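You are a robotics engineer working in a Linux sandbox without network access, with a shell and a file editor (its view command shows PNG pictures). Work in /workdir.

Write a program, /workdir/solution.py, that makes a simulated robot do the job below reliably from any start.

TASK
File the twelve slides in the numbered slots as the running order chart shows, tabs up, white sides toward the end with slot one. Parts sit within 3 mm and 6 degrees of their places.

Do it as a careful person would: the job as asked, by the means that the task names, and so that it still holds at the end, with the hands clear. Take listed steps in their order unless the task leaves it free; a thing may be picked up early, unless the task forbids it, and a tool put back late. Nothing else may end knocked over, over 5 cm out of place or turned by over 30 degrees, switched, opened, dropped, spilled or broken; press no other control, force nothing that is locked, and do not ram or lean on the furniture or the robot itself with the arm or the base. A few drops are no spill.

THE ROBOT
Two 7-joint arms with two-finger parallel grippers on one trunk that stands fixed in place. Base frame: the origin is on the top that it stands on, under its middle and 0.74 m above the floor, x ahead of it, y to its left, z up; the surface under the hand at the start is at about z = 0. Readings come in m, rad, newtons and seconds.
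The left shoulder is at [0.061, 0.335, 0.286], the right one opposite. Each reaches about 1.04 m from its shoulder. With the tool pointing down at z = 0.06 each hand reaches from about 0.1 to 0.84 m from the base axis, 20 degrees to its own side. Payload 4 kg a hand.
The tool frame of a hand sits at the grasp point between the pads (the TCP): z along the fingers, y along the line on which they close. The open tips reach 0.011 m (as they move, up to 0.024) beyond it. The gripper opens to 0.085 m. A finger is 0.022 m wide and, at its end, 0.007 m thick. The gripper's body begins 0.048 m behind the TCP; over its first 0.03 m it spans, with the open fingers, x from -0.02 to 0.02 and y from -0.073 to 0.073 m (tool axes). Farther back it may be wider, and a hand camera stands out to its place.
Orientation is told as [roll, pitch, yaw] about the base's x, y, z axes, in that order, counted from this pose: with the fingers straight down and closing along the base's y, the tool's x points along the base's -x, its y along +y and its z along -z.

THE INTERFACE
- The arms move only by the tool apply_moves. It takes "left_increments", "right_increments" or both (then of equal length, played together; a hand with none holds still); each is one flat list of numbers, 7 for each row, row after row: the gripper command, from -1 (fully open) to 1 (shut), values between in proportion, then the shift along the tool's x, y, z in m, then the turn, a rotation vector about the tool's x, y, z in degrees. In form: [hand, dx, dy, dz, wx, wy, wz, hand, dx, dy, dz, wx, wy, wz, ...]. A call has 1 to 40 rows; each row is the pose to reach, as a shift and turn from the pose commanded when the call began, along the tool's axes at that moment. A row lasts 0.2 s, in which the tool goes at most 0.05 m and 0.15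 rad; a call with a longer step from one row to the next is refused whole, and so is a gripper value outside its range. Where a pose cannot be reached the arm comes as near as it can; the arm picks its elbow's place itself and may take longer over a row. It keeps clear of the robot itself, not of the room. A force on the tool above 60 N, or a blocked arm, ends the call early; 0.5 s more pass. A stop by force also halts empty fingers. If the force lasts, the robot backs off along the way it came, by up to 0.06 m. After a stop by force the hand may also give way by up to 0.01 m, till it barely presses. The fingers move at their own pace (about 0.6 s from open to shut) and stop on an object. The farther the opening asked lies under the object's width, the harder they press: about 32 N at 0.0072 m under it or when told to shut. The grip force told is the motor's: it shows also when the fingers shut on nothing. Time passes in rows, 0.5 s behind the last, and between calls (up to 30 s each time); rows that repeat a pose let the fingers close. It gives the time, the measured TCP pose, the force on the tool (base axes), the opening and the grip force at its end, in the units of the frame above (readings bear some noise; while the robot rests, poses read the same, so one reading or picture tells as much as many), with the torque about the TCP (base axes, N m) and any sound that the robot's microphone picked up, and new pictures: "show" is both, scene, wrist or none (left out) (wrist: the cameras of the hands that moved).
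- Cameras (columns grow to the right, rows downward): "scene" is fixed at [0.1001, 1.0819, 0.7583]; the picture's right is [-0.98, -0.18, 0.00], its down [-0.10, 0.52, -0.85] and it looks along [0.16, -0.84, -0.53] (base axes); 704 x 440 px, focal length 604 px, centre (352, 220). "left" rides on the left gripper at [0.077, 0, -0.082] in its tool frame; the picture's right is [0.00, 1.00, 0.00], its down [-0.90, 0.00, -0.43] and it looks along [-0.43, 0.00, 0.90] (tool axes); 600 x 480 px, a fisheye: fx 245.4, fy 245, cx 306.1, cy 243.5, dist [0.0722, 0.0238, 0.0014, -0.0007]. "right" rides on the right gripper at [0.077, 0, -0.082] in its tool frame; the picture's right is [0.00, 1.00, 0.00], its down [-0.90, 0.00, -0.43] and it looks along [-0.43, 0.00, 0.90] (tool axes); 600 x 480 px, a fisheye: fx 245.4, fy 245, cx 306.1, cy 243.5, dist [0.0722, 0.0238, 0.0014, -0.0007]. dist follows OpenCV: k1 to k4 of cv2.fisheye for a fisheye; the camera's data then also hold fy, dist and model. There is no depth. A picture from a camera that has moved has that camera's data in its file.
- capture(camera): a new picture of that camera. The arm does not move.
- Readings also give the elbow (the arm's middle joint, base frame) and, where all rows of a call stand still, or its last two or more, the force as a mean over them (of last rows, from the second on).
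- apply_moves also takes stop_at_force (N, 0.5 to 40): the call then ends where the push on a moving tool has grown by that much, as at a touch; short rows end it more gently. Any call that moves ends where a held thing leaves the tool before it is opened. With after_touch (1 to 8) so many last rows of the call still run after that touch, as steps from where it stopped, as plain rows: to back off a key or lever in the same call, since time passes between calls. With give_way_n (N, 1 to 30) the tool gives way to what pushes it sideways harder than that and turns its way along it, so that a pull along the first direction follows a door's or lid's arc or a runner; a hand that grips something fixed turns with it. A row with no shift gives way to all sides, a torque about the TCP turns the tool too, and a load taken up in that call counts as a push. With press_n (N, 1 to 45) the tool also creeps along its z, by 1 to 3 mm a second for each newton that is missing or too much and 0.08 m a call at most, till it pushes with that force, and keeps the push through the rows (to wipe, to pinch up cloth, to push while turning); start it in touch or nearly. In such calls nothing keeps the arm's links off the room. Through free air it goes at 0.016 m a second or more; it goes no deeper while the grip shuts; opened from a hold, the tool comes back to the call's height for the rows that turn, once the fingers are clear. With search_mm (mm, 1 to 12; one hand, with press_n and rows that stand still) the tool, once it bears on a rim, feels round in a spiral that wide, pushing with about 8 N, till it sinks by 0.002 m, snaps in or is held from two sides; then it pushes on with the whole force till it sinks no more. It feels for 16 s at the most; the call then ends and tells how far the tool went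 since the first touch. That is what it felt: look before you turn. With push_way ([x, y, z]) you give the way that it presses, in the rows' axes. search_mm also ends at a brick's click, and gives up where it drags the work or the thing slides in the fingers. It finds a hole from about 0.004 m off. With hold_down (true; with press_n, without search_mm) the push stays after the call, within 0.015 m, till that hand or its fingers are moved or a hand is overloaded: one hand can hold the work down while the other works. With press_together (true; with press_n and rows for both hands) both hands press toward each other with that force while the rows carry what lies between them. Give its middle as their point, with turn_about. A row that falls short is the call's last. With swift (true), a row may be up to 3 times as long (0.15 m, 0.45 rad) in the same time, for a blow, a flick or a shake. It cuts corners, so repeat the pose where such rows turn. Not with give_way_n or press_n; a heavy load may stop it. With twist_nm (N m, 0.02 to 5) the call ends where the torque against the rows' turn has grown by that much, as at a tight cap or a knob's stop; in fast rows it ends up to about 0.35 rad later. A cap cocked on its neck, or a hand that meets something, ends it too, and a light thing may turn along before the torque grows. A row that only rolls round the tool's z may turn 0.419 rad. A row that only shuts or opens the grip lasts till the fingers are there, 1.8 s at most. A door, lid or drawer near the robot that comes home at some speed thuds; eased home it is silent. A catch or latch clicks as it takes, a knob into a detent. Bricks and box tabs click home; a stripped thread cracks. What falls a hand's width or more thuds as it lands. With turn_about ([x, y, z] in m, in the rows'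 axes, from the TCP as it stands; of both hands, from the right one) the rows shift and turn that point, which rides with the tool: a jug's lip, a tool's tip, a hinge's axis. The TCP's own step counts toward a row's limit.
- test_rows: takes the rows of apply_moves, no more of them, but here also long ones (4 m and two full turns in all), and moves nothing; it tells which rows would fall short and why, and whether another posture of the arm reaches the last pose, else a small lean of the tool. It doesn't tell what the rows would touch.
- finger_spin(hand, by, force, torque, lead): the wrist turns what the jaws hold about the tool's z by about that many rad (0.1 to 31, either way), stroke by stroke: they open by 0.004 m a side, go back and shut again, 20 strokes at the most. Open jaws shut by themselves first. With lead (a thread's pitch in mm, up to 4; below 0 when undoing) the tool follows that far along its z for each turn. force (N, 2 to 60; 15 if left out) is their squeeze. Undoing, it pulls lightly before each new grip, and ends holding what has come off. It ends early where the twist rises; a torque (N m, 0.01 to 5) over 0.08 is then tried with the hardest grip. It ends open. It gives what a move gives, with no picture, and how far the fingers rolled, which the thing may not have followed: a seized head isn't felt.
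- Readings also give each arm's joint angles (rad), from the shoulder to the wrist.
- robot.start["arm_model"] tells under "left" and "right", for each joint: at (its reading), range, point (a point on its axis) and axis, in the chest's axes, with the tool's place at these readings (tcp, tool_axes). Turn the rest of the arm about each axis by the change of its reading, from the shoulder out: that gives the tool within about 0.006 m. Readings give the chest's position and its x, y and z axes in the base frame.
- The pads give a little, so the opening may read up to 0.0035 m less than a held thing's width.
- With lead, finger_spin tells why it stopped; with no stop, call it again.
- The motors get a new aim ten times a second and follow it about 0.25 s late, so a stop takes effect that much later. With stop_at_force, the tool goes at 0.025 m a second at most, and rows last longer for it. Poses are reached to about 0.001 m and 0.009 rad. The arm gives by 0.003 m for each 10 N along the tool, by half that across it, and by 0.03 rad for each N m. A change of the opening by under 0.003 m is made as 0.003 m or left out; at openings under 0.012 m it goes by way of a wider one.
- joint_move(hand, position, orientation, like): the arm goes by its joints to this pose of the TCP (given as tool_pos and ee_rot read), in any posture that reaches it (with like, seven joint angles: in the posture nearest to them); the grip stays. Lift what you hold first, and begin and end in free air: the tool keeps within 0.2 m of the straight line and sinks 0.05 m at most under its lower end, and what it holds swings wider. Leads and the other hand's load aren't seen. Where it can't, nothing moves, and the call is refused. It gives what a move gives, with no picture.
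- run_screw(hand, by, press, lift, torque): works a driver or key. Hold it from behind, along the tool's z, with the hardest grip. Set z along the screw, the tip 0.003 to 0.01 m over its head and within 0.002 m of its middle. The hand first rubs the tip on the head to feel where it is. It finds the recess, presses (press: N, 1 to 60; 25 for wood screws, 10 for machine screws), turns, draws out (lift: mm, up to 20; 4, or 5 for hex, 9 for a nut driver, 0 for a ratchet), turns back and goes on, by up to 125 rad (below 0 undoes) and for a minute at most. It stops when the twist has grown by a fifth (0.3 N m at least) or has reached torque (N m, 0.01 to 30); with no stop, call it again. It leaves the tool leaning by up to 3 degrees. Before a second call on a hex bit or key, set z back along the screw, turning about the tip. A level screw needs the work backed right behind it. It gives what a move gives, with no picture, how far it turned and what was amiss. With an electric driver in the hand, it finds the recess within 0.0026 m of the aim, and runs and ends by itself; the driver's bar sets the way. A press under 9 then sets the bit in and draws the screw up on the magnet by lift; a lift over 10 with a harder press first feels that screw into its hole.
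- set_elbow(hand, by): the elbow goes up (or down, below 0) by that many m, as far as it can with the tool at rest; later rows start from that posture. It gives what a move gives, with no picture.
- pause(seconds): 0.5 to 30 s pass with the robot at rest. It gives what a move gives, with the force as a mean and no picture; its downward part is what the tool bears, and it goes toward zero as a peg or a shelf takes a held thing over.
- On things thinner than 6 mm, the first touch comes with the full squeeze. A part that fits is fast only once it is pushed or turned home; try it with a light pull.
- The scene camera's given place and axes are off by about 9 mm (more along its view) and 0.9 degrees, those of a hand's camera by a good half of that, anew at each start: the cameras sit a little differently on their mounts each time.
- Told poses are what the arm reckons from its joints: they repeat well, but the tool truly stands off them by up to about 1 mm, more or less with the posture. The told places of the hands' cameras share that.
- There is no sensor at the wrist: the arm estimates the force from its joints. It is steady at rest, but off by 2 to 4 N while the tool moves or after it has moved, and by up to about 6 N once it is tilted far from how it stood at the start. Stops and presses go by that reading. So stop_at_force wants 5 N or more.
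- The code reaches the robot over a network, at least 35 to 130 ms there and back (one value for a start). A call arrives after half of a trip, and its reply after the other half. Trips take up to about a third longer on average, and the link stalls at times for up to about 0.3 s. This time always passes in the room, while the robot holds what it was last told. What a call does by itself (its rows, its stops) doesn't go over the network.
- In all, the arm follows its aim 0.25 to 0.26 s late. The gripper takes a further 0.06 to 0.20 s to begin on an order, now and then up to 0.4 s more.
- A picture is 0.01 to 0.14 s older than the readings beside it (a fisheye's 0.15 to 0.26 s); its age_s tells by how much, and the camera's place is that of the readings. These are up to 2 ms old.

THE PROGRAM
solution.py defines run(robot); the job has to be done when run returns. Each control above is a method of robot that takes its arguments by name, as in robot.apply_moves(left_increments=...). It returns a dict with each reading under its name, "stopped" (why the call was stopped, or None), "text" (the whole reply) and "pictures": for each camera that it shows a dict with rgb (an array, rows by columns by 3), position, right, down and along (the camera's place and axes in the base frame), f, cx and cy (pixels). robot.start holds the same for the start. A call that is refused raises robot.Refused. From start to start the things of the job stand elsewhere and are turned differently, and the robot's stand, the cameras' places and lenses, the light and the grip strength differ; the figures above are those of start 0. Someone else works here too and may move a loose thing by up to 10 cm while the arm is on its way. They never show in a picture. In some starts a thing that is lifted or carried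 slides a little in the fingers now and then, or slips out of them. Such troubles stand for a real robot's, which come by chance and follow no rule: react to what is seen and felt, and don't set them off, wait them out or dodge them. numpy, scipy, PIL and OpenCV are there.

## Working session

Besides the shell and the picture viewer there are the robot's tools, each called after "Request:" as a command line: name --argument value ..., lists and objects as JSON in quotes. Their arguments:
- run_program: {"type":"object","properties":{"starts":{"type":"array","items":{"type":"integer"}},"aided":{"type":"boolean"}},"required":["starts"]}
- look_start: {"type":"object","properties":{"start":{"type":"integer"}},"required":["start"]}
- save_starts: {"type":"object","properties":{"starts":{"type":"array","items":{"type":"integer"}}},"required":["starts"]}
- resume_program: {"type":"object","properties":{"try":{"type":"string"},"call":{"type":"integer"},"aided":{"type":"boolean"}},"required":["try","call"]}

Start 0 reads:
time: 0.0
left_tool_pos: [0.4482, 0.1023, 0.2811]
left_ee_rot: [0.0, 0.0, 0.0]
left_force: [0.0, 0.0, 0.0]
left_ft_torque: [0.0, 0.0, 0.0]
left_finger_gap: 0.0851
left_grip_force: 0.1
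left_joint angles: [0.223, 0.4, -0.449, 1.484, 0.176, 1.299, 2.452]
left_elbow: [0.219, 0.3, 0.674]
right_tool_pos: [0.4699, -0.2733, 0.2546]
right_ee_rot: [0.0, 0.0, 0.0]
right_force: [0.0, 0.0, 0.0]
right_ft_torque: [0.0, 0.0, 0.0]
right_finger_gap: 0.0851
right_grip_force: 0.0
right_joint angles: [-0.518, 0.463, -0.96, 1.651, 0.398, 1.237, 2.616]
right_elbow: [0.2149, -0.4279, 0.665]
chest position: [0.0001, -0.0, 0.2858]
chest axes: [[1.0, 0.0, 0.0], [0.0, 1.0, 0.0], [0.0, 0.0, 1.0]]
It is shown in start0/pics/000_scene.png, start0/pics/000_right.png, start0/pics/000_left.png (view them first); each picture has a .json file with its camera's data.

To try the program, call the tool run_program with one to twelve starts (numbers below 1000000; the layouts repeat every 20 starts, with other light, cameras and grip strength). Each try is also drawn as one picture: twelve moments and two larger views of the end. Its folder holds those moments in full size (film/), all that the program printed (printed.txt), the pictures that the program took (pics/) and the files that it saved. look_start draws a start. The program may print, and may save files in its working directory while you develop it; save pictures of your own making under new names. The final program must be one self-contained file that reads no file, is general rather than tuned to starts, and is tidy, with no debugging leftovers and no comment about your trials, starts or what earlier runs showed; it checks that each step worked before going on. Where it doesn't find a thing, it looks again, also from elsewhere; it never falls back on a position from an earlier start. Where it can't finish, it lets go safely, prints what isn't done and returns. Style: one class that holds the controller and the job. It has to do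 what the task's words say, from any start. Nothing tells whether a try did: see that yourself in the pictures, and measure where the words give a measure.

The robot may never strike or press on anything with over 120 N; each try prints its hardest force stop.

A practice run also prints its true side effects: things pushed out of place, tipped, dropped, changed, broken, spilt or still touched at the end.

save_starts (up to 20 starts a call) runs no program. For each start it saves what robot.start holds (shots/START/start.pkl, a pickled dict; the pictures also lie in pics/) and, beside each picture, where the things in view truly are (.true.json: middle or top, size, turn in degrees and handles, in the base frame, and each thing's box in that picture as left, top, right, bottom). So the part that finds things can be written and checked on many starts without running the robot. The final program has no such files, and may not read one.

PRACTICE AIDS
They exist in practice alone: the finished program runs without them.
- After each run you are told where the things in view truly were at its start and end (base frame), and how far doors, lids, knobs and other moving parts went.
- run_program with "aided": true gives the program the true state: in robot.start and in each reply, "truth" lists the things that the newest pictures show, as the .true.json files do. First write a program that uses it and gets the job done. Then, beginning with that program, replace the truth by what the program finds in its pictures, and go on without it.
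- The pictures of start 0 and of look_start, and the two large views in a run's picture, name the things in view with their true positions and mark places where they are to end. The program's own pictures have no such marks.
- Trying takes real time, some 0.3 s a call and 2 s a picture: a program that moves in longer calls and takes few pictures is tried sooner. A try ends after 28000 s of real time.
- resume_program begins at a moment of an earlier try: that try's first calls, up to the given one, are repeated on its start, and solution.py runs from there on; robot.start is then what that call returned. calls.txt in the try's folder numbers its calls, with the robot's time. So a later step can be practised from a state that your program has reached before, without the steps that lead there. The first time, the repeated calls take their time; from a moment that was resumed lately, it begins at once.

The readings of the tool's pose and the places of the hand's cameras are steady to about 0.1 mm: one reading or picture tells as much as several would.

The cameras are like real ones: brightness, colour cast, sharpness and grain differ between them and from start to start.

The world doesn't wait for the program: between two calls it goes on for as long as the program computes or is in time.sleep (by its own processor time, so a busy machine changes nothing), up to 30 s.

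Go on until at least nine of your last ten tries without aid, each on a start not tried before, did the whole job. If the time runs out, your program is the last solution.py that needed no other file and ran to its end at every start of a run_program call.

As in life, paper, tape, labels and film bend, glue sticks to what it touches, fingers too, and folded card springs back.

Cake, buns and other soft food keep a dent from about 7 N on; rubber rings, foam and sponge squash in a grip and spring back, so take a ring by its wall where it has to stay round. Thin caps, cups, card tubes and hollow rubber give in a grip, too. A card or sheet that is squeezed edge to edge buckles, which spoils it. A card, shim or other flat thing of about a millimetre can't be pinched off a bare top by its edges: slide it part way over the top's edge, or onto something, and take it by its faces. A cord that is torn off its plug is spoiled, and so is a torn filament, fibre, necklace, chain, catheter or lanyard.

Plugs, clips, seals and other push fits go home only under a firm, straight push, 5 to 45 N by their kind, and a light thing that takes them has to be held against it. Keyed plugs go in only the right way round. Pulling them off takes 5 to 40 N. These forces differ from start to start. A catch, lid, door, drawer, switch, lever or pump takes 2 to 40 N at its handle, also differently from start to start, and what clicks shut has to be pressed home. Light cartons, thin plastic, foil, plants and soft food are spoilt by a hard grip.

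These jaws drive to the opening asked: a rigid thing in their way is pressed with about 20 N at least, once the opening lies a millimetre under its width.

```bash
cd /workdir; ls -laR . | head -50; for f in start0/pics/*.json; do echo $f; cat $f; echo; done; nproc; free -g; python3 -V
```

```text
.:
total 16
drwxr-xr-x  4 agent agent 4096 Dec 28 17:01 .
drwxr-xr-x 22 root  root  4096 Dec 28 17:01 ..
drwxr-xr-x  2 agent agent 4096 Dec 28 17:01 pics
drwxr-xr-x  3 agent agent 4096 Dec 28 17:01 start0

./pics:
total 8
drwxr-xr-x 2 agent agent 4096 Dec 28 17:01 .
drwxr-xr-x 4 agent agent 4096 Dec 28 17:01 ..

./start0:
total 12
drwxr-xr-x 3 agent agent 4096 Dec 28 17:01 .
drwxr-xr-x 4 agent agent 4096 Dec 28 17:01 ..
drwxr-xr-x 2 agent agent 4096 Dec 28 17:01 pics

./start0/pics:
total 1308
drwxr-xr-x 2 agent agent   4096 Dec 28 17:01 .
drwxr-xr-x 3 agent agent   4096 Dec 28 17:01 ..
-rw-r--r-- 1 agent agent    268 Jan  1  1970 000_left.json
-rw-r--r-- 1 agent agent 445136 Jan  1  1970 000_left.png
-rw-r--r-- 1 agent agent    272 Jan  1  1970 000_right.json
-rw-r--r-- 1 agent agent 384508 Jan  1  1970 000_right.png
-rw-r--r-- 1 agent agent    198 Jan  1  1970 000_scene.json
-rw-r--r-- 1 agent agent 485954 Jan  1  1970 000_scene.png
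start0/pics/000_left.json
{"position": [0.3714, 0.1021, 0.362], "right": [-0.0017, 1.0, 0.0018], "down": [0.903, 0.0008, 0.4298], "along": [0.4298, 0.0023, -0.903], "f": 245.4, "cx": 306.1, "cy": 243.5, "fy": 245.0, "dist": [0.0722, 0.0238, 0.0014, -0.0007], "model": "fisheye", "age_s": 0.247}
start0/pics/000_right.json
{"position": [0.393, -0.2727, 0.3363], "right": [-0.0006, 1.0, 0.0017], "down": [0.9027, -0.0001, 0.4302], "along": [0.4302, 0.0018, -0.9027], "f": 245.4, "cx": 306.1, "cy": 243.5, "fy": 245.0, "dist": [0.0722, 0.0238, 0.0014, -0.0007], "model": "fisheye", "age_s": 0.202}
start0/pics/000_scene.json
{"position": [0.1001, 1.0819, 0.7583], "right": [-0.9828, -0.1849, 0.0], "down": [-0.0972, 0.5169, -0.8505], "along": [0.1572, -0.8358, -0.526], "f": 604.4, "cx": 352.0, "cy": 220.0, "age_s": 0.114}
2
               total        used        free      shared  buff/cache   available
Mem:               3           0           3           0           0           3
Swap:              0           0           0
Python 3.13.15
```

View /workdir/start0/pics/000_scene.png

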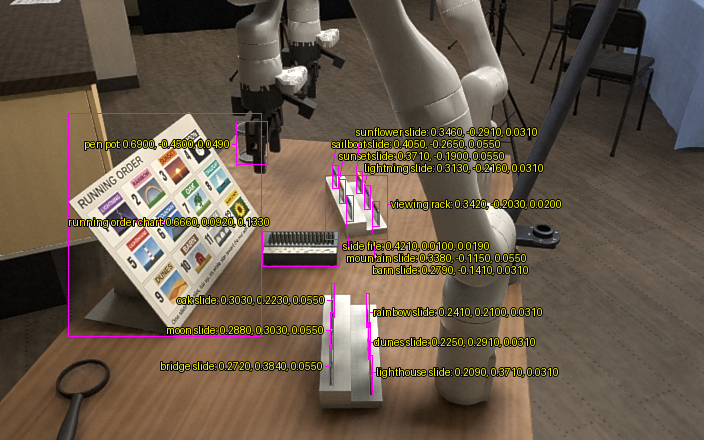

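View /workdir/start0/pics/000_left.png

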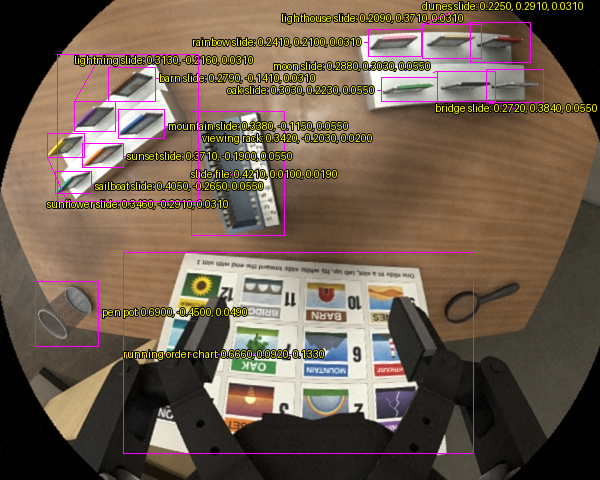

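View /workdir/start0/pics/000_right.png

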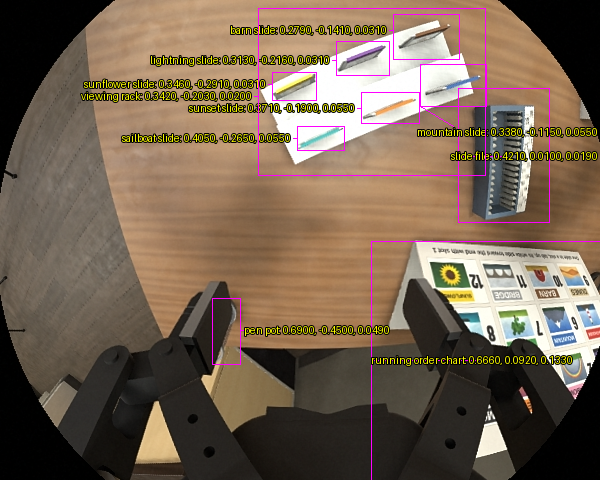

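Request:
save_starts --starts '[0,1,2,3,4,5,6,7,8,9,10,11,12,13,14,15,16,17,18,19]'

```text
shots/0: start.pkl, pics/000_scene.true.json, pics/000_right.true.json, pics/000_left.true.json
shots/1: start.pkl, pics/000_scene.true.json, pics/000_right.true.json, pics/000_left.true.json
shots/2: start.pkl, pics/000_scene.true.json, pics/000_right.true.json, pics/000_left.true.json
shots/3: start.pkl, pics/000_scene.true.json, pics/000_right.true.json, pics/000_left.true.json
shots/4: start.pkl, pics/000_scene.true.json, pics/000_right.true.json, pics/000_left.true.json
shots/5: start.pkl, pics/000_scene.true.json, pics/000_right.true.json, pics/000_left.true.json
shots/6: start.pkl, pics/000_scene.true.json, pics/000_right.true.json, pics/000_left.true.json
shots/7: start.pkl, pics/000_scene.true.json, pics/000_right.true.json, pics/000_left.true.json
shots/8: start.pkl, pics/000_scene.true.json, pics/000_right.true.json, pics/000_left.true.json
shots/9: start.pkl, pics/000_scene.true.json, pics/000_right.true.json, pics/000_left.true.json
shots/10: start.pkl, pics/000_scene.true.json, pics/000_right.true.json, pics/000_left.true.json
shots/11: start.pkl, pics/000_scene.true.json, pics/000_right.true.json, pics/000_left.true.json
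shots/12: start.pkl, pics/000_scene.true.json, pics/000_right.true.json, pics/000_left.true.json
shots/13: start.pkl, pics/000_scene.true.json, pics/000_right.true.json, pics/000_left.true.json
shots/14: start.pkl, pics/000_scene.true.json, pics/000_right.true.json, pics/000_left.true.json
shots/15: start.pkl, pics/000_scene.true.json, pics/000_right.true.json, pics/000_left.true.json
shots/16: start.pkl, pics/000_scene.true.json, pics/000_right.true.json, pics/000_left.true.json
shots/17: start.pkl, pics/000_scene.true.json, pics/000_right.true.json, pics/000_left.true.json
shots/18: start.pkl, pics/000_scene.true.json, pics/000_right.true.json, pics/000_left.true.json
shots/19: start.pkl, pics/000_scene.true.json, pics/000_right.true.json, pics/000_left.true.json
```

Request:
look_start --start 1

```text
time: 0.0
left_tool_pos: [0.4419, 0.1252, 0.29]
left_ee_rot: [0.0, 0.0, -0.002]
left_force: [0.0, 0.0, 0.0]
left_ft_torque: [0.0, 0.0, 0.0]
left_finger_gap: 0.0851
left_grip_force: 0.0
left_joint angles: [0.086, 0.375, -0.579, 1.517, 0.209, 1.312, 2.456]
left_elbow: [0.2109, 0.323, 0.6789]
right_tool_pos: [0.483, -0.2496, 0.2534]
right_ee_rot: [0.0, 0.0, 0.0]
right_force: [0.0, 0.0, 0.0]
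right_ft_torque: [0.0, 0.0, 0.0]
right_finger_gap: 0.0851
right_grip_force: 0.1
right_joint angles: [-0.464, 0.527, -1.009, 1.599, 0.461, 1.274, 2.52]
right_elbow: [0.241, -0.4301, 0.6521]
chest position: [0.0, -0.0001, 0.2857]
chest axes: [[1.0, -0.0002, 0.0], [0.0002, 1.0, 0.0], [0.0, 0.0, 1.0]]
pictures: runs/002_start1/pics/000_scene.png, runs/002_start1/pics/000_right.png, runs/002_start1/pics/000_left.png
```

```bash
cd /workdir; cat shots/0/pics/000_scene.true.json; echo; python3 -c "
import pickle
s=pickle.load(open('shots/0/start.pkl','rb'))
for k,v in s.items():
    if k=='pictures':
        for c,p in v.items(): print(c,{a:(b if a!='rgb' else b.shape) for a,b in p.items()})
    else: print(k,repr(v))
"; ls shots/0/pics; python3 -c "import cv2,scipy,numpy;print(cv2.__version__,scipy.__version__,numpy.__version__)"; pip list 2>/dev/null
```

```text
{"time_s": 0.0, "things": [{"name": "slide file", "centre": [0.421, 0.01, 0.019], "size": [0.16, 0.082, 0.038], "yaw": -170.0, "tilt": 0, "foot_top_z": [0.0, 0.038], "box": [262, 231, 339, 266]}, {"name": "lightning slide", "centre": [0.313, -0.216, 0.031], "size": [0.05, 0.003, 0.05], "yaw": -66.0, "tilt": 0, "foot_top_z": [0.006, 0.056], "box": [364, 185, 370, 209]}, {"name": "rainbow slide", "centre": [0.241, 0.21, 0.031], "size": [0.05, 0.003, 0.05], "yaw": -79.0, "tilt": 0, "foot_top_z": [0.006, 0.056], "box": [366, 293, 369, 327]}, {"name": "sunset slide", "centre": [0.371, -0.19, 0.055], "size": [0.05, 0.003, 0.05], "yaw": -66.0, "tilt": 0, "foot_top_z": [0.03, 0.08], "box": [339, 179, 345, 203]}, {"name": "moon slide", "centre": [0.288, 0.303, 0.055], "size": [0.05, 0.003, 0.05], "yaw": -79.0, "tilt": 0, "foot_top_z": [0.03, 0.08], "box": [330, 312, 333, 349]}, {"name": "lighthouse slide", "centre": [0.209,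 0.371, 0.031], "size": [0.05, 0.003, 0.05], "yaw": -79.0, "tilt": 0, "foot_top_z": [0.006, 0.056], "box": [369, 355, 372, 395]}, {"name": "mountain slide", "centre": [0.338, -0.115, 0.055], "size": [0.05, 0.003, 0.05], "yaw": -66.0, "tilt": 0, "foot_top_z": [0.03, 0.08], "box": [346, 195, 353, 221]}, {"name": "oak slide", "centre": [0.303, 0.223, 0.055], "size": [0.05, 0.003, 0.05], "yaw": -79.0, "tilt": 0, "foot_top_z": [0.03, 0.08], "box": [331, 283, 334, 317]}, {"name": "sailboat slide", "centre": [0.405, -0.265, 0.055], "size": [0.05, 0.003, 0.05], "yaw": -66.0, "tilt": 0, "foot_top_z": [0.03, 0.08], "box": [332, 165, 338, 188]}, {"name": "dunes slide", "centre": [0.225, 0.291, 0.031], "size": [0.05, 0.003, 0.05], "yaw": -79.0, "tilt": 0, "foot_top_z": [0.006, 0.056], "box": [368, 322, 370, 359]}, {"name": "barn slide", "centre": [0.279, -0.141, 0.031], "size": [0.05, 0.003, 0.05], "yaw": -66.0, "tilt": 0, "foot_top_z": [0.006, 0.056], "box": [372, 201, 379, 226]}, {"name": "bridge slide", "centre": [0.272, 0.384, 0.055], "size": [0.05, 0.003, 0.05], "yaw": -79.0, "tilt": 0, "foot_top_z": [0.03, 0.08], "box": [329, 345, 333, 385]}, {"name": "sunflower slide", "centre": [0.346, -0.291, 0.031], "size": [0.05, 0.003, 0.05], "yaw": -66.0, "tilt": 0, "foot_top_z": [0.006, 0.056], "box": [356, 171, 362, 193]}, {"name": "viewing rack", "centre": [0.342, -0.203, 0.02], "size": [0.24, 0.1, 0.04], "yaw": -66.0, "tilt": 0, "foot_top_z": [0.0, 0.04], "box": [325, 175, 387, 239]}, {"name": "running order chart", "centre": [0.666, 0.092, 0.133], "size": [0.42, 0.193, 0.265], "yaw": -94.0, "tilt": 0, "foot_top_z": [0.0, 0.265], "box": [68, 113, 261, 336]}, {"name": "pen pot", "centre": [0.69, -0.45, 0.049], "size": [0.08, 0.08, 0.098], "yaw": -90.0, "tilt": 0, "foot_top_z": [0.0,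 0.098], "box": [236, 121, 267, 164]}]}
stopped None
text 'time: 0.0\nleft_tool_pos: [0.4482, 0.1023, 0.2811]\nleft_ee_rot: [0.0, 0.0, 0.0]\nleft_force: [0.0, 0.0, 0.0]\nleft_ft_torque: [0.0, 0.0, 0.0]\nleft_finger_gap: 0.0851\nleft_grip_force: 0.1\nleft_joint angles: [0.223, 0.4, -0.449, 1.484, 0.176, 1.299, 2.452]\nleft_elbow: [0.219, 0.3, 0.674]\nright_tool_pos: [0.4699, -0.2733, 0.2546]\nright_ee_rot: [0.0, 0.0, 0.0]\nright_force: [0.0, 0.0, 0.0]\nright_ft_torque: [0.0, 0.0, 0.0]\nright_finger_gap: 0.0851\nright_grip_force: 0.0\nright_joint angles: [-0.518, 0.463, -0.96, 1.651, 0.398, 1.237, 2.616]\nright_elbow: [0.2149, -0.4279, 0.665]\nchest position: [0.0001, -0.0, 0.2858]\nchest axes: [[1.0, 0.0, 0.0], [0.0, 1.0, 0.0], [0.0, 0.0, 1.0]]'
time 0.0
left_tool_pos [0.4482, 0.1023, 0.2811]
left_ee_rot [0.0, 0.0, 0.0]
left_force [0.0, 0.0, 0.0]
left_ft_torque [0.0, 0.0, 0.0]
left_finger_gap 0.0851
left_grip_force 0.1
left_joint angles [0.223, 0.4, -0.449, 1.484, 0.176, 1.299, 2.452]
left_elbow [0.219, 0.3, 0.674]
right_tool_pos [0.4699, -0.2733, 0.2546]
right_ee_rot [0.0, 0.0, 0.0]
right_force [0.0, 0.0, 0.0]
right_ft_torque [0.0, 0.0, 0.0]
right_finger_gap 0.0851
right_grip_force 0.0
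right_joint angles [-0.518, 0.463, -0.96, 1.651, 0.398, 1.237, 2.616]
right_elbow [0.2149, -0.4279, 0.665]
chest position [0.0001, -0.0, 0.2858]
chest axes [[1.0, 0.0, 0.0], [0.0, 1.0, 0.0], [0.0, 0.0, 1.0]]
scene {'position': array([0.1001, 1.0819, 0.7583]), 'right': array([-0.9828, -0.1849,  0.    ]), 'down': array([-0.0972,  0.5169, -0.8505]), 'along': array([ 0.1572, -0.8358, -0.526 ]), 'f': 604.4, 'cx': 352.0, 'cy': 220.0, 'age_s': 0.114, 'rgb': (440, 704, 3)}
right {'position': array([ 0.393 , -0.2727,  0.3363]), 'right': array([-6.0e-04,  1.0e+00,  1.7e-03]), 'down': array([ 9.027e-01, -1.000e-04,  4.302e-01]), 'along': array([ 0.4302,  0.0018, -0.9027]), 'f': 245.4, 'cx': 306.1, 'cy': 243.5, 'fy': 245.0, 'dist': array([ 0.0722,  0.0238,  0.0014, -0.0007]), 'model': 'fisheye', 'age_s': 0.202, 'rgb': (480, 600, 3)}
left {'position': array([0.3714, 0.1021, 0.362 ]), 'right': array([-0.0017,  1.    ,  0.0018]), 'down': array([9.030e-01, 8.000e-04, 4.298e-01]), 'along': array([ 0.4298,  0.0023, -0.903 ]), 'f': 245.4, 'cx': 306.1, 'cy': 243.5, 'fy': 245.0, 'dist': array([ 0.0722,  0.0238,  0.0014, -0.0007]), 'model': 'fisheye', 'age_s': 0.247, 'rgb': (480, 600, 3)}
arm_model {'left': {'at': [0.22358, 0.40003, -0.44838, 1.48405, 0.17593, 1.298, 2.45236], 'range': [[-3.05433, 3.05433], [-2.19911, 2.19911], [-3.05433, 3.05433], [0.03491, 2.53073], [-3.05433, 3.05433], [-2.04204, 2.04204], [-3.05433, 3.05433]], 'point': [[0.06, 0.33, -0.1283], [0.0612, 0.3352, 0.0], [0.1425, 0.3233, 0.1938], [0.2186, 0.3001, 0.3887], [0.3698, 0.1675, 0.3335], [0.4484, 0.1025, 0.3049], [0.4482, 0.1024, 0.1374]], 'axis': [[0.0, 0.0, -1.0], [0.2218, 0.9751, 0.0], [0.3798, -0.0864, 0.921], [0.5892, 0.7901, -0.1689], [0.7433, -0.612, -0.2699], [0.6356, 0.7721, -0.0004], [-0.0007, 0.0001, -1.0]],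 'slides': [False, False, False, False, False, False, False], 'tcp': [0.4481, 0.1024, -0.0046], 'tool_axes': [[-1.0, -0.0005, 0.0007], [-0.0005, 1.0, 0.0001], [-0.0007, 0.0001, -1.0]]}, 'right': {'at': [-0.51836, 0.46321, -0.95976, 1.65108, 0.39724, 1.23761, 2.61677], 'range': [[-3.05433, 3.05433], [-2.19911, 2.19911], [-3.05433, 3.05433], [0.03491, 2.53073], [-3.05433, 3.05433], [-2.04204, 2.04204], [-3.05433, 3.05433]], 'point': [[0.06, -0.33, -0.1283], [0.0573, -0.3347, 0.0], [0.1358, -0.3868, 0.1882], [0.2152, -0.4279, 0.3788], [0.3834, -0.3237, 0.3129], [0.47, -0.2734, 0.2782], [0.4698, -0.2732, 0.1108]], 'axis': [[0.0, 0.0, 1.0], [0.4955, 0.8686, 0.0], [-0.3881, 0.2214, -0.8946], [-0.3522, 0.8614, 0.3659], [-0.8178, -0.4734, 0.3273], [-0.5008, 0.8656, 0.0005], [0.0005, -0.0003, 1.0]], 'slides': [False, False, False, False, False, False, False], 'tcp': [0.4698, -0.2732, -0.0313], 'tool_axes': [[-1.0, 0.0004, 0.0005], [0.0004, 1.0, 0.0003], [-0.0005, 0.0003, -1.0]]}}
000_left.json
000_left.png
000_left.true.json
000_right.json
000_right.png
000_right.true.json
000_scene.json
000_scene.png
000_scene.true.json
4.12.0 1.16.1 2.3.5
```

View /workdir/runs/002_start1/pics/000_scene.png

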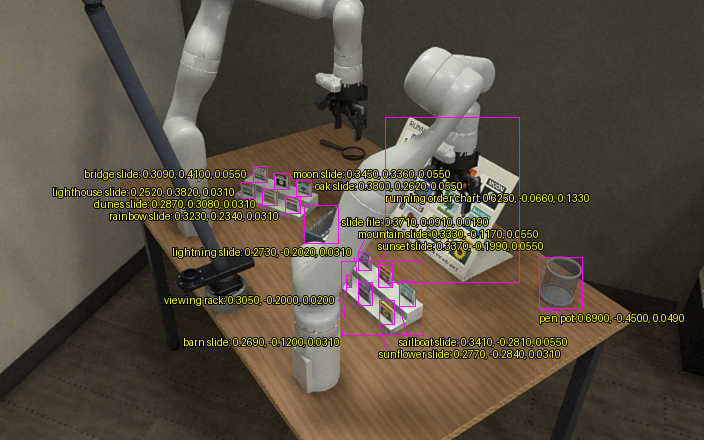

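```bash
cd /workdir; cat > tab.py <<'E'
import json,pickle,numpy as np
for s in range(20):
    T={}
    for c in ['scene','left','right']:
        for t in json.load(open(f'shots/{s}/pics/000_{c}.true.json'))['things']:
            T[(t['name'],tuple(t['centre']))]=t
    st=pickle.load(open(f'shots/{s}/start.pkl','rb'))
    print('---',s,st['left_tool_pos'],st['right_tool_pos'],st['chest position'],st['pictures']['scene']['position'],st['pictures']['left']['f'],st['pictures']['right']['f'])
    for k,t in sorted(T.items()):
        if s<3 or 'slide' not in t['name'].split()[-1]: print('  ',t['name'],t['centre'],t['size'],t['yaw'],t['tilt'])
    if s>=3: print('   ',[(t['name'].split()[0][:5],round(t['centre'][1],2),t['centre'][2],t['yaw']) for k,t in sorted(T.items()) if t['name'].split()[-1]=='slide'])
E
python3 tab.py
python3 -c "
import cv2,numpy as np
for c in ['scene','left','right']:
  for h in range(2):
    ims=[cv2.imread(f'shots/{s}/pics/000_{c}.png') for s in range(h*10,h*10+10)]
    ims+= [ims[0]*0]*2
    cv2.imwrite(f'pics/m_{c}{h}.jpg',np.vstack([np.hstack(ims[i*3:i*3+3]) for i in range(4)]))
"
```

```text
--- 0 [0.4482, 0.1023, 0.2811] [0.4699, -0.2733, 0.2546] [0.0001, -0.0, 0.2858] [0.1001 1.0819 0.7583] 245.4 245.4
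   barn slide [0.279, -0.141, 0.031] [0.05, 0.003, 0.05] -66.0 0
   bridge slide [0.272, 0.384, 0.055] [0.05, 0.003, 0.05] -79.0 0
   dunes slide [0.225, 0.291, 0.031] [0.05, 0.003, 0.05] -79.0 0
   lighthouse slide [0.209, 0.371, 0.031] [0.05, 0.003, 0.05] -79.0 0
   lightning slide [0.313, -0.216, 0.031] [0.05, 0.003, 0.05] -66.0 0
   moon slide [0.288, 0.303, 0.055] [0.05, 0.003, 0.05] -79.0 0
   mountain slide [0.338, -0.115, 0.055] [0.05, 0.003, 0.05] -66.0 0
   oak slide [0.303, 0.223, 0.055] [0.05, 0.003, 0.05] -79.0 0
   pen pot [0.69, -0.45, 0.049] [0.08, 0.08, 0.098] -90.0 0
   rainbow slide [0.241, 0.21, 0.031] [0.05, 0.003, 0.05] -79.0 0
   running order chart [0.666, 0.092, 0.133] [0.42, 0.193, 0.265] -94.0 0
   sailboat slide [0.405, -0.265, 0.055] [0.05, 0.003, 0.05] -66.0 0
   slide file [0.421, 0.01, 0.019] [0.16, 0.082, 0.038] -170.0 0
   sunflower slide [0.346, -0.291, 0.031] [0.05, 0.003, 0.05] -66.0 0
   sunset slide [0.371, -0.19, 0.055] [0.05, 0.003, 0.05] -66.0 0
   viewing rack [0.342, -0.203, 0.02] [0.24, 0.1, 0.04] -66.0 0
--- 1 [0.4419, 0.1252, 0.29] [0.483, -0.2496, 0.2534] [0.0, -0.0001, 0.2857] [-0.4121 -1.0944  1.0289] 245.4 245.4
   barn slide [0.269, -0.12, 0.031] [0.05, 0.003, 0.05] -87.0 0
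   bridge slide [0.309, 0.41, 0.055] [0.05, 0.003, 0.05] -64.0 0
   dunes slide [0.287, 0.308, 0.031] [0.05, 0.003, 0.05] -64.0 0
   lighthouse slide [0.252, 0.382, 0.031] [0.05, 0.003, 0.05] -64.0 0
   lightning slide [0.273, -0.202, 0.031] [0.05, 0.003, 0.05] -87.0 0
   moon slide [0.345, 0.336, 0.055] [0.05, 0.003, 0.05] -64.0 0
   mountain slide [0.333, -0.117, 0.055] [0.05, 0.003, 0.05] -87.0 0
   oak slide [0.38, 0.262, 0.055] [0.05, 0.003, 0.05] -64.0 0
   pen pot [0.69, -0.45, 0.049] [0.08, 0.08, 0.098] -90.0 0
   rainbow slide [0.323, 0.234, 0.031] [0.05, 0.003, 0.05] -64.0 0
   running order chart [0.625, -0.066, 0.133] [0.42, 0.193, 0.265] -90.0 0
   sailboat slide [0.341, -0.281, 0.055] [0.05, 0.003, 0.05] -87.0 0
   slide file [0.371, 0.091, 0.019] [0.16, 0.082, 0.038] 23.0 0
   sunflower slide [0.277, -0.284, 0.031] [0.05, 0.003, 0.05] -87.0 0
   sunset slide [0.337, -0.199, 0.055] [0.05, 0.003, 0.05] -87.0 0
   viewing rack [0.305, -0.2, 0.02] [0.24, 0.1, 0.04] -87.0 0
--- 2 [0.4214, 0.3431, 0.3254] [0.4415, -0.1295, 0.2814] [-0.0001, -0.0002, 0.2859] [-0.0638 -0.3391  0.8805] 245.4 245.4
   barn slide [0.393, -0.041, 0.031] [0.05, 0.003, 0.05] -121.0 0
   bridge slide [0.451, 0.446, 0.055] [0.05, 0.003, 0.05] -102.0 0
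   dunes slide [0.371, 0.379, 0.031] [0.05, 0.003, 0.05] -102.0 0
   lighthouse slide [0.388, 0.46, 0.031] [0.05, 0.003, 0.05] -102.0 0
   lightning slide [0.35, -0.111, 0.031] [0.05, 0.003, 0.05] -121.0 0
   moon slide [0.433, 0.366, 0.055] [0.05, 0.003, 0.05] -102.0 0
   mountain slide [0.447, -0.074, 0.055] [0.05, 0.003, 0.05] -121.0 0
   oak slide [0.416, 0.286, 0.055] [0.05, 0.003, 0.05] -102.0 0
   rainbow slide [0.354, 0.299, 0.031] [0.05, 0.003, 0.05] -102.0 0
   running order chart [0.6, 0.084, 0.133] [0.42, 0.193, 0.265] -90.0 0
   sailboat slide [0.363, -0.215, 0.055] [0.05, 0.003, 0.05] -121.0 0
   slide file [0.163, 0.189, 0.019] [0.16, 0.082, 0.038] 22.0 0
   sunflower slide [0.308, -0.181, 0.031] [0.05, 0.003, 0.05] -121.0 0
   sunset slide [0.405, -0.144, 0.055] [0.05, 0.003, 0.05] -121.0 0
   viewing rack [0.378, -0.128, 0.02] [0.24, 0.1, 0.04] -121.0 0
   viewing rack [0.402, 0.373, 0.02] [0.24, 0.1, 0.04] -102.0 0
--- 3 [0.3741, -0.0411, 0.2772] [0.47, -0.4657, 0.2735] [-0.0, 0.0, 0.2857] [ 0.0711 -0.6714  0.7685] 245.4 245.4
   pen pot [0.69, -0.55, 0.049] [0.08, 0.08, 0.098] -90.0 0
   running order chart [0.661, -0.089, 0.133] [0.42, 0.193, 0.265] -97.0 0
   slide file [0.406, -0.073, 0.019] [0.16, 0.082, 0.038] -89.0 0
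   viewing rack [0.31, -0.363, 0.02] [0.24, 0.1, 0.04] -71.0 0
    [('barn', -0.29, 0.031, -71.0), ('bridg', 0.26, 0.055, -108.0), ('dunes', 0.2, 0.031, -108.0), ('light', 0.28, 0.031, -108.0), ('light', -0.37, 0.031, -71.0), ('moon', 0.18, 0.055, -108.0), ('mount', -0.28, 0.055, -71.0), ('oak', 0.1, 0.055, -108.0), ('rainb', 0.12, 0.031, -108.0), ('sailb', -0.43, 0.055, -71.0), ('sunfl', -0.45, 0.031, -71.0), ('sunse', -0.35, 0.055, -71.0)]
--- 4 [0.4455, 0.1145, 0.2922] [0.4302, -0.3329, 0.2885] [0.0001, 0.0, 0.286] [0.0521 0.812  0.5045] 245.4 245.4
   pen pot [0.59, -0.5, 0.049] [0.08, 0.08, 0.098] -90.0 0
   running order chart [0.571, 0.091, 0.133] [0.42, 0.193, 0.265] -92.0 0
   slide file [0.179, 0.011, 0.019] [0.16, 0.082, 0.038] -40.0 0
   viewing rack [0.341, -0.217, 0.02] [0.24, 0.1, 0.04] -59.0 0
    [('barn', -0.16, 0.031, -59.0), ('bridg', 0.33, 0.055, -102.0), ('dunes', 0.26, 0.031, -102.0), ('light', 0.34, 0.031, -102.0), ('light', -0.23, 0.031, -59.0), ('moon', 0.24, 0.055, -102.0), ('mount', -0.13, 0.055, -59.0), ('oak', 0.17, 0.055, -102.0), ('rainb', 0.18, 0.031, -102.0), ('sailb', -0.27, 0.055, -59.0), ('sunfl', -0.3, 0.031, -59.0), ('sunse', -0.2, 0.055, -59.0)]
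--- 5 [0.3661, 0.087, 0.3512] [0.4382, -0.3214, 0.3392] [-0.0, -0.0001, 0.2857] [-0.5485 -1.4902  1.4702] 245.4 245.4
   pen pot [0.64, -0.45, 0.049] [0.08, 0.08, 0.098] -90.0 0
   running order chart [0.584, 0.066, 0.133] [0.42, 0.193, 0.265] -78.0 0
   slide file [0.337, 0.117, 0.019] [0.16, 0.082, 0.038] 119.0 0
   viewing rack [0.216, -0.282, 0.02] [0.24, 0.1, 0.04] -65.0 0
    [('barn', -0.22, 0.031, -65.0), ('bridg', 0.45, 0.055, -101.0), ('dunes', 0.38, 0.031, -101.0), ('light', 0.46, 0.031, -101.0), ('light', -0.3, 0.031, -65.0), ('moon', 0.37, 0.055, -101.0), ('mount', -0.19, 0.055, -65.0), ('oak', 0.29, 0.055, -101.0), ('rainb', 0.3, 0.031, -101.0), ('sailb', -0.34, 0.055, -65.0), ('sunfl', -0.37, 0.031, -65.0), ('sunse', -0.27, 0.055, -65.0)]
--- 6 [0.4361, 0.1459, 0.2842] [0.4754, -0.2637, 0.2964] [-0.0, 0.0001, 0.2859] [-0.0294  0.256   0.9919] 245.4 245.4
   running order chart [0.598, -0.053, 0.133] [0.42, 0.193, 0.265] -87.0 0
   slide file [0.145, 0.055, 0.019] [0.16, 0.082, 0.038] 104.0 0
   viewing rack [0.326, -0.221, 0.02] [0.24, 0.1, 0.04] -86.0 0
   viewing rack [0.405, 0.25, 0.02] [0.24, 0.1, 0.04] -96.0 0
    [('barn', -0.14, 0.031, -86.0), ('bridg', 0.33, 0.055, -96.0), ('dunes', 0.25, 0.031, -96.0), ('light', 0.34, 0.031, -96.0), ('light', -0.22, 0.031, -86.0), ('moon', 0.25, 0.055, -96.0), ('mount', -0.14, 0.055, -86.0), ('oak', 0.17, 0.055, -96.0), ('rainb', 0.17, 0.031, -96.0), ('sailb', -0.3, 0.055, -86.0), ('sunfl', -0.3, 0.031, -86.0), ('sunse', -0.22, 0.055, -86.0)]
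--- 7 [0.4471, 0.1068, 0.2492] [0.4589, -0.2913, 0.3137] [-0.0, 0.0001, 0.2859] [ 0.1561 -0.4607  0.8742] 245.4 245.4
   running order chart [0.558, 0.002, 0.133] [0.42, 0.193, 0.265] -71.0 0
   slide file [0.291, 0.055, 0.019] [0.16, 0.082, 0.038] 25.0 0
   viewing rack [0.253, -0.212, 0.02] [0.24, 0.1, 0.04] -65.0 0
   viewing rack [0.258, 0.319, 0.02] [0.24, 0.1, 0.04] -79.0 0
    [('barn', -0.15, 0.031, -65.0), ('bridg', 0.41, 0.055, -79.0), ('dunes', 0.31, 0.031, -79.0), ('light', 0.39, 0.031, -79.0), ('light', -0.23, 0.031, -65.0), ('moon', 0.33, 0.055, -79.0), ('mount', -0.12, 0.055, -65.0), ('oak', 0.24, 0.055, -79.0), ('rainb', 0.23, 0.031, -79.0), ('sailb', -0.27, 0.055, -65.0), ('sunfl', -0.3, 0.031, -65.0), ('sunse', -0.2, 0.055, -65.0)]
--- 8 [0.5185, 0.3422, 0.2899] [0.4449, -0.1174, 0.2738] [0.0002, -0.0001, 0.2859] [-0.1613 -0.3459  0.9223] 245.4 245.4
   magnifying glass [0.57, 0.49, 0.009] [0.19, 0.083, 0.018] -70.0 0
   running order chart [0.564, 0.074, 0.133] [0.42, 0.193, 0.265] -94.0 0
   slide file [0.064, 0.151, 0.019] [0.16, 0.082, 0.038] 81.0 0
   viewing rack [0.335, 0.223, 0.02] [0.24, 0.1, 0.04] -110.0 0
    [('barn', -0.04, 0.031, -82.0), ('bridg', 0.29, 0.055, -110.0), ('dunes', 0.23, 0.031, -110.0), ('light', 0.31, 0.031, -110.0), ('light', -0.12, 0.031, -82.0), ('moon', 0.21, 0.055, -110.0), ('mount', -0.03, 0.055, -82.0), ('oak', 0.14, 0.055, -110.0), ('rainb', 0.16, 0.031, -110.0), ('sailb', -0.19, 0.055, -82.0), ('sunfl', -0.2, 0.031, -82.0), ('sunse', -0.11, 0.055, -82.0)]
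--- 9 [0.4539, 0.0703, 0.272] [0.37, -0.2732, 0.3307] [0.0, 0.0, 0.2858] [-0.0311  0.0184  1.0278] 245.4 245.4
   running order chart [0.653, 0.012, 0.133] [0.42, 0.193, 0.265] -81.0 0
   slide file [0.224, -0.23, 0.019] [0.16, 0.082, 0.038] 137.0 0
   viewing rack [0.287, 0.316, 0.02] [0.24, 0.1, 0.04] -66.0 0
   viewing rack [0.427, -0.154, 0.02] [0.24, 0.1, 0.04] -94.0 0
    [('barn', -0.07, 0.031, -94.0), ('bridg', 0.4, 0.055, -66.0), ('dunes', 0.3, 0.031, -66.0), ('light', 0.38, 0.031, -66.0), ('light', -0.15, 0.031, -94.0), ('moon', 0.33, 0.055, -66.0), ('mount', -0.07, 0.055, -94.0), ('oak', 0.25, 0.055, -66.0), ('rainb', 0.23, 0.031, -66.0), ('sailb', -0.24, 0.055, -94.0), ('sunfl', -0.23, 0.031, -94.0), ('sunse', -0.16, 0.055, -94.0)]
--- 10 [0.5425, 0.0284, 0.2944] [0.3999, -0.3692, 0.337] [0.0, 0.0001, 0.2859] [-0.7193 -1.5901  1.2162] 245.4 245.4
   running order chart [0.631, -0.117, 0.133] [0.42, 0.193, 0.265] -80.0 0
   slide file [0.212, 0.001, 0.019] [0.16, 0.082, 0.038] 19.0 0
   viewing rack [0.3, 0.28, 0.02] [0.24, 0.1, 0.04] -112.0 0
   viewing rack [0.309, -0.308, 0.02] [0.24, 0.1, 0.04] -55.0 0
    [('barn', -0.26, 0.031, -55.0), ('bridg', 0.34, 0.055, -112.0), ('dunes', 0.29, 0.031, -112.0), ('light', 0.37, 0.031, -112.0), ('light', -0.33, 0.031, -55.0), ('moon', 0.27, 0.055, -112.0), ('mount', -0.22, 0.055, -55.0), ('oak', 0.19, 0.055, -112.0), ('rainb', 0.22, 0.031, -112.0), ('sailb', -0.36, 0.055, -55.0), ('sunfl', -0.39, 0.031, -55.0), ('sunse', -0.29, 0.055, -55.0)]
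--- 11 [0.4522, -0.0833, 0.2669] [0.4268, -0.5096, 0.2648] [0.0001, 0.0, 0.2857] [-0.0408 -0.023   1.0406] 245.4 245.4
   pen pot [0.59, -0.55, 0.049] [0.08, 0.08, 0.098] -90.0 0
   running order chart [0.567, -0.037, 0.133] [0.42, 0.193, 0.265] -87.0 0
   slide file [0.206, -0.095, 0.019] [0.16, 0.082, 0.038] -30.0 0
   viewing rack [0.346, -0.32, 0.02] [0.24, 0.1, 0.04] -114.0 0
    [('barn', -0.23, 0.031, -114.0), ('bridg', 0.25, 0.055, -61.0), ('dunes', 0.15, 0.031, -61.0), ('light', 0.22, 0.031, -61.0), ('light', -0.31, 0.031, -114.0), ('moon', 0.18, 0.055, -61.0), ('mount', -0.26, 0.055, -114.0), ('oak', 0.11, 0.055, -61.0), ('rainb', 0.08, 0.031, -61.0), ('sailb', -0.41, 0.055, -114.0), ('sunfl', -0.38, 0.031, -114.0), ('sunse', -0.33, 0.055, -114.0)]
--- 12 [0.454, 0.0734, 0.3583] [0.4464, -0.3104, 0.3015] [-0.0002, 0.0, 0.2858] [0.0666 0.7699 0.6101] 245.4 245.4
   pen pot [0.69, -0.5, 0.049] [0.08, 0.08, 0.098] -90.0 0
   running order chart [0.671, 0.034, 0.133] [0.42, 0.193, 0.265] -91.0 0
   slide file [0.416, -0.011, 0.019] [0.16, 0.082, 0.038] 34.0 0
   viewing rack [0.38, -0.274, 0.02] [0.24, 0.1, 0.04] -116.0 0
    [('barn', -0.19, 0.031, -116.0), ('bridg', 0.42, 0.055, -53.0), ('dunes', 0.32, 0.031, -53.0), ('light', 0.38, 0.031, -53.0), ('light', -0.26, 0.031, -116.0), ('moon', 0.35, 0.055, -53.0), ('mount', -0.21, 0.055, -116.0), ('oak', 0.29, 0.055, -53.0), ('rainb', 0.25, 0.031, -53.0), ('sailb', -0.36, 0.055, -116.0), ('sunfl', -0.33, 0.031, -116.0), ('sunse', -0.29, 0.055, -116.0)]
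--- 13 [0.4601, -0.0092, 0.3591] [0.3961, -0.49, 0.3184] [0.0001, -0.0001, 0.2857] [ 0.078  -0.14    1.0905] 245.4 245.4
   pen pot [0.69, -0.5, 0.049] [0.08, 0.08, 0.098] -90.0 0
   running order chart [0.622, -0.014, 0.133] [0.42, 0.193, 0.265] -87.0 0
   slide file [0.232, 0.003, 0.019] [0.16, 0.082, 0.038] 99.0 0
   viewing rack [0.276, -0.333, 0.02] [0.24, 0.1, 0.04] -118.0 0
    [('barn', -0.24, 0.031, -118.0), ('bridg', 0.37, 0.055, -97.0), ('dunes', 0.3, 0.031, -97.0), ('light', 0.38, 0.031, -97.0), ('light', -0.32, 0.031, -118.0), ('moon', 0.29, 0.055, -97.0), ('mount', -0.28, 0.055, -118.0), ('oak', 0.21, 0.055, -97.0), ('rainb', 0.21, 0.031, -97.0), ('sailb', -0.42, 0.055, -118.0), ('sunfl', -0.39, 0.031, -118.0), ('sunse', -0.35, 0.055, -118.0)]
--- 14 [0.4098, 0.2083, 0.3474] [0.4456, -0.1143, 0.2882] [0.0, -0.0001, 0.2858] [-0.1148 -0.3461  0.7508] 245.4 245.4
   running order chart [0.617, 0.117, 0.133] [0.42, 0.193, 0.265] -87.0 0
   slide file [0.179, -0.009, 0.019] [0.16, 0.082, 0.038] -75.0 0
   viewing rack [0.265, 0.404, 0.02] [0.24, 0.1, 0.04] -62.0 0
   viewing rack [0.339, -0.038, 0.02] [0.24, 0.1, 0.04] -81.0 0
    [('barn', 0.04, 0.031, -81.0), ('bridg', 0.49, 0.055, -62.0), ('dunes', 0.39, 0.031, -62.0), ('light', 0.46, 0.031, -62.0), ('light', -0.04, 0.031, -81.0), ('moon', 0.42, 0.055, -62.0), ('mount', 0.05, 0.055, -81.0), ('oak', 0.35, 0.055, -62.0), ('rainb', 0.32, 0.031, -62.0), ('sailb', -0.11, 0.055, -81.0), ('sunfl', -0.12, 0.031, -81.0), ('sunse', -0.03, 0.055, -81.0)]
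--- 15 [0.4468, 0.1089, 0.2911] [0.4527, -0.3012, 0.3271] [-0.0, -0.0, 0.2859] [-0.1059 -0.4315  0.8308] 245.4 245.4
   pen pot [0.54, -0.4, 0.049] [0.08, 0.08, 0.098] -90.0 0
   running order chart [0.504, 0.143, 0.133] [0.42, 0.193, 0.265] -90.0 0
   slide file [0.261, 0.053, 0.019] [0.16, 0.082, 0.038] 101.0 0
   viewing rack [0.3, 0.283, 0.02] [0.24, 0.1, 0.04] -91.0 0
    [('barn', -0.12, 0.031, -116.0), ('bridg', 0.36, 0.055, -91.0), ('dunes', 0.28, 0.031, -91.0), ('light', 0.36, 0.031, -91.0), ('light', -0.19, 0.031, -116.0), ('moon', 0.28, 0.055, -91.0), ('mount', -0.14, 0.055, -116.0), ('oak', 0.2, 0.055, -91.0), ('rainb', 0.2, 0.031, -91.0), ('sailb', -0.29, 0.055, -116.0), ('sunfl', -0.26, 0.031, -116.0), ('sunse', -0.22, 0.055, -116.0)]
--- 16 [0.3633, 0.0991, 0.3408] [0.4356, -0.3253, 0.2945] [0.0002, 0.0, 0.2858] [ 0.0301 -0.4943  0.8062] 245.4 245.4
   pen pot [0.64, -0.45, 0.049] [0.08, 0.08, 0.098] -90.0 0
   slide file [0.292, -0.009, 0.019] [0.16, 0.082, 0.038] -1.0 0
   viewing rack [0.429, -0.191, 0.02] [0.24, 0.1, 0.04] -88.0 0
   viewing rack [0.443, 0.204, 0.02] [0.24, 0.1, 0.04] -97.0 0
    [('barn', -0.11, 0.031, -88.0), ('bridg', 0.28, 0.055, -97.0), ('dunes', 0.21, 0.031, -97.0), ('light', 0.29, 0.031, -97.0), ('light', -0.19, 0.031, -88.0), ('moon', 0.2, 0.055, -97.0), ('mount', -0.11, 0.055, -88.0), ('oak', 0.12, 0.055, -97.0), ('rainb', 0.13, 0.031, -97.0), ('sailb', -0.27, 0.055, -88.0), ('sunfl', -0.27, 0.031, -88.0), ('sunse', -0.19, 0.055, -88.0)]
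--- 17 [0.4563, 0.0554, 0.2749] [0.3534, -0.2939, 0.352] [0.0, 0.0, 0.2857] [0.2379 0.7098 0.6107] 245.4 245.4
   running order chart [0.657, 0.014, 0.133] [0.42, 0.193, 0.265] -97.0 0
   slide file [0.397, 0.005, 0.019] [0.16, 0.082, 0.038] -28.0 0
   viewing rack [0.28, 0.224, 0.02] [0.24, 0.1, 0.04] -78.0 0
   viewing rack [0.418, -0.287, 0.02] [0.24, 0.1, 0.04] -72.0 0
    [('barn', -0.22, 0.031, -72.0), ('bridg', 0.31, 0.055, -78.0), ('dunes', 0.22, 0.031, -78.0), ('light', 0.3, 0.031, -78.0), ('light', -0.3, 0.031, -72.0), ('moon', 0.23, 0.055, -78.0), ('mount', -0.2, 0.055, -72.0), ('oak', 0.15, 0.055, -78.0), ('rainb', 0.14, 0.031, -78.0), ('sailb', -0.35, 0.055, -72.0), ('sunfl', -0.38, 0.031, -72.0), ('sunse', -0.28, 0.055, -72.0)]
--- 18 [0.5382, -0.0751, 0.2864] [0.4085, -0.6319, 0.2711] [-0.0, 0.0001, 0.2858] [-0.0129 -0.0824  1.0649] 245.4 245.4
   pen pot [0.64, -0.55, 0.049] [0.08, 0.08, 0.098] -90.0 0
   running order chart [0.619, -0.05, 0.133] [0.42, 0.193, 0.265] -90.0 0
   slide file [0.217, -0.029, 0.019] [0.16, 0.082, 0.038] 75.0 0
   viewing rack [0.423, 0.122, 0.02] [0.24, 0.1, 0.04] -102.0 0
    [('barn', -0.28, 0.031, -78.0), ('bridg', 0.2, 0.055, -102.0), ('dunes', 0.13, 0.031, -102.0), ('light', 0.21, 0.031, -102.0), ('light', -0.36, 0.031, -78.0), ('moon', 0.12, 0.055, -102.0), ('mount', -0.27, 0.055, -78.0), ('oak', 0.04, 0.055, -102.0), ('rainb', 0.05, 0.031, -102.0), ('sailb', -0.43, 0.055, -78.0), ('sunfl', -0.44, 0.031, -78.0), ('sunse', -0.35, 0.055, -78.0)]
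--- 19 [0.4555, 0.0628, 0.2647] [0.433, -0.3289, 0.285] [0.0001, 0.0001, 0.2858] [-0.0691 -0.3984  0.8933] 245.4 245.4
   pen pot [0.64, -0.45, 0.049] [0.08, 0.08, 0.098] -90.0 0
   running order chart [0.591, 0.133, 0.133] [0.42, 0.193, 0.265] -93.0 0
   slide file [0.273, 0.044, 0.019] [0.16, 0.082, 0.038] 75.0 0
   viewing rack [0.211, -0.202, 0.02] [0.24, 0.1, 0.04] -67.0 0
    [('barn', -0.14, 0.031, -67.0), ('bridg', 0.37, 0.055, -78.0), ('dunes', 0.28, 0.031, -78.0), ('light', 0.36, 0.031, -78.0), ('light', -0.21, 0.031, -67.0), ('moon', 0.29, 0.055, -78.0), ('mount', -0.11, 0.055, -67.0), ('oak', 0.21, 0.055, -78.0), ('rainb', 0.2, 0.031, -78.0), ('sailb', -0.27, 0.055, -67.0), ('sunfl', -0.29, 0.031, -67.0), ('sunse', -0.19, 0.055, -67.0)]
```

View /workdir/pics/m_scene0.jpg

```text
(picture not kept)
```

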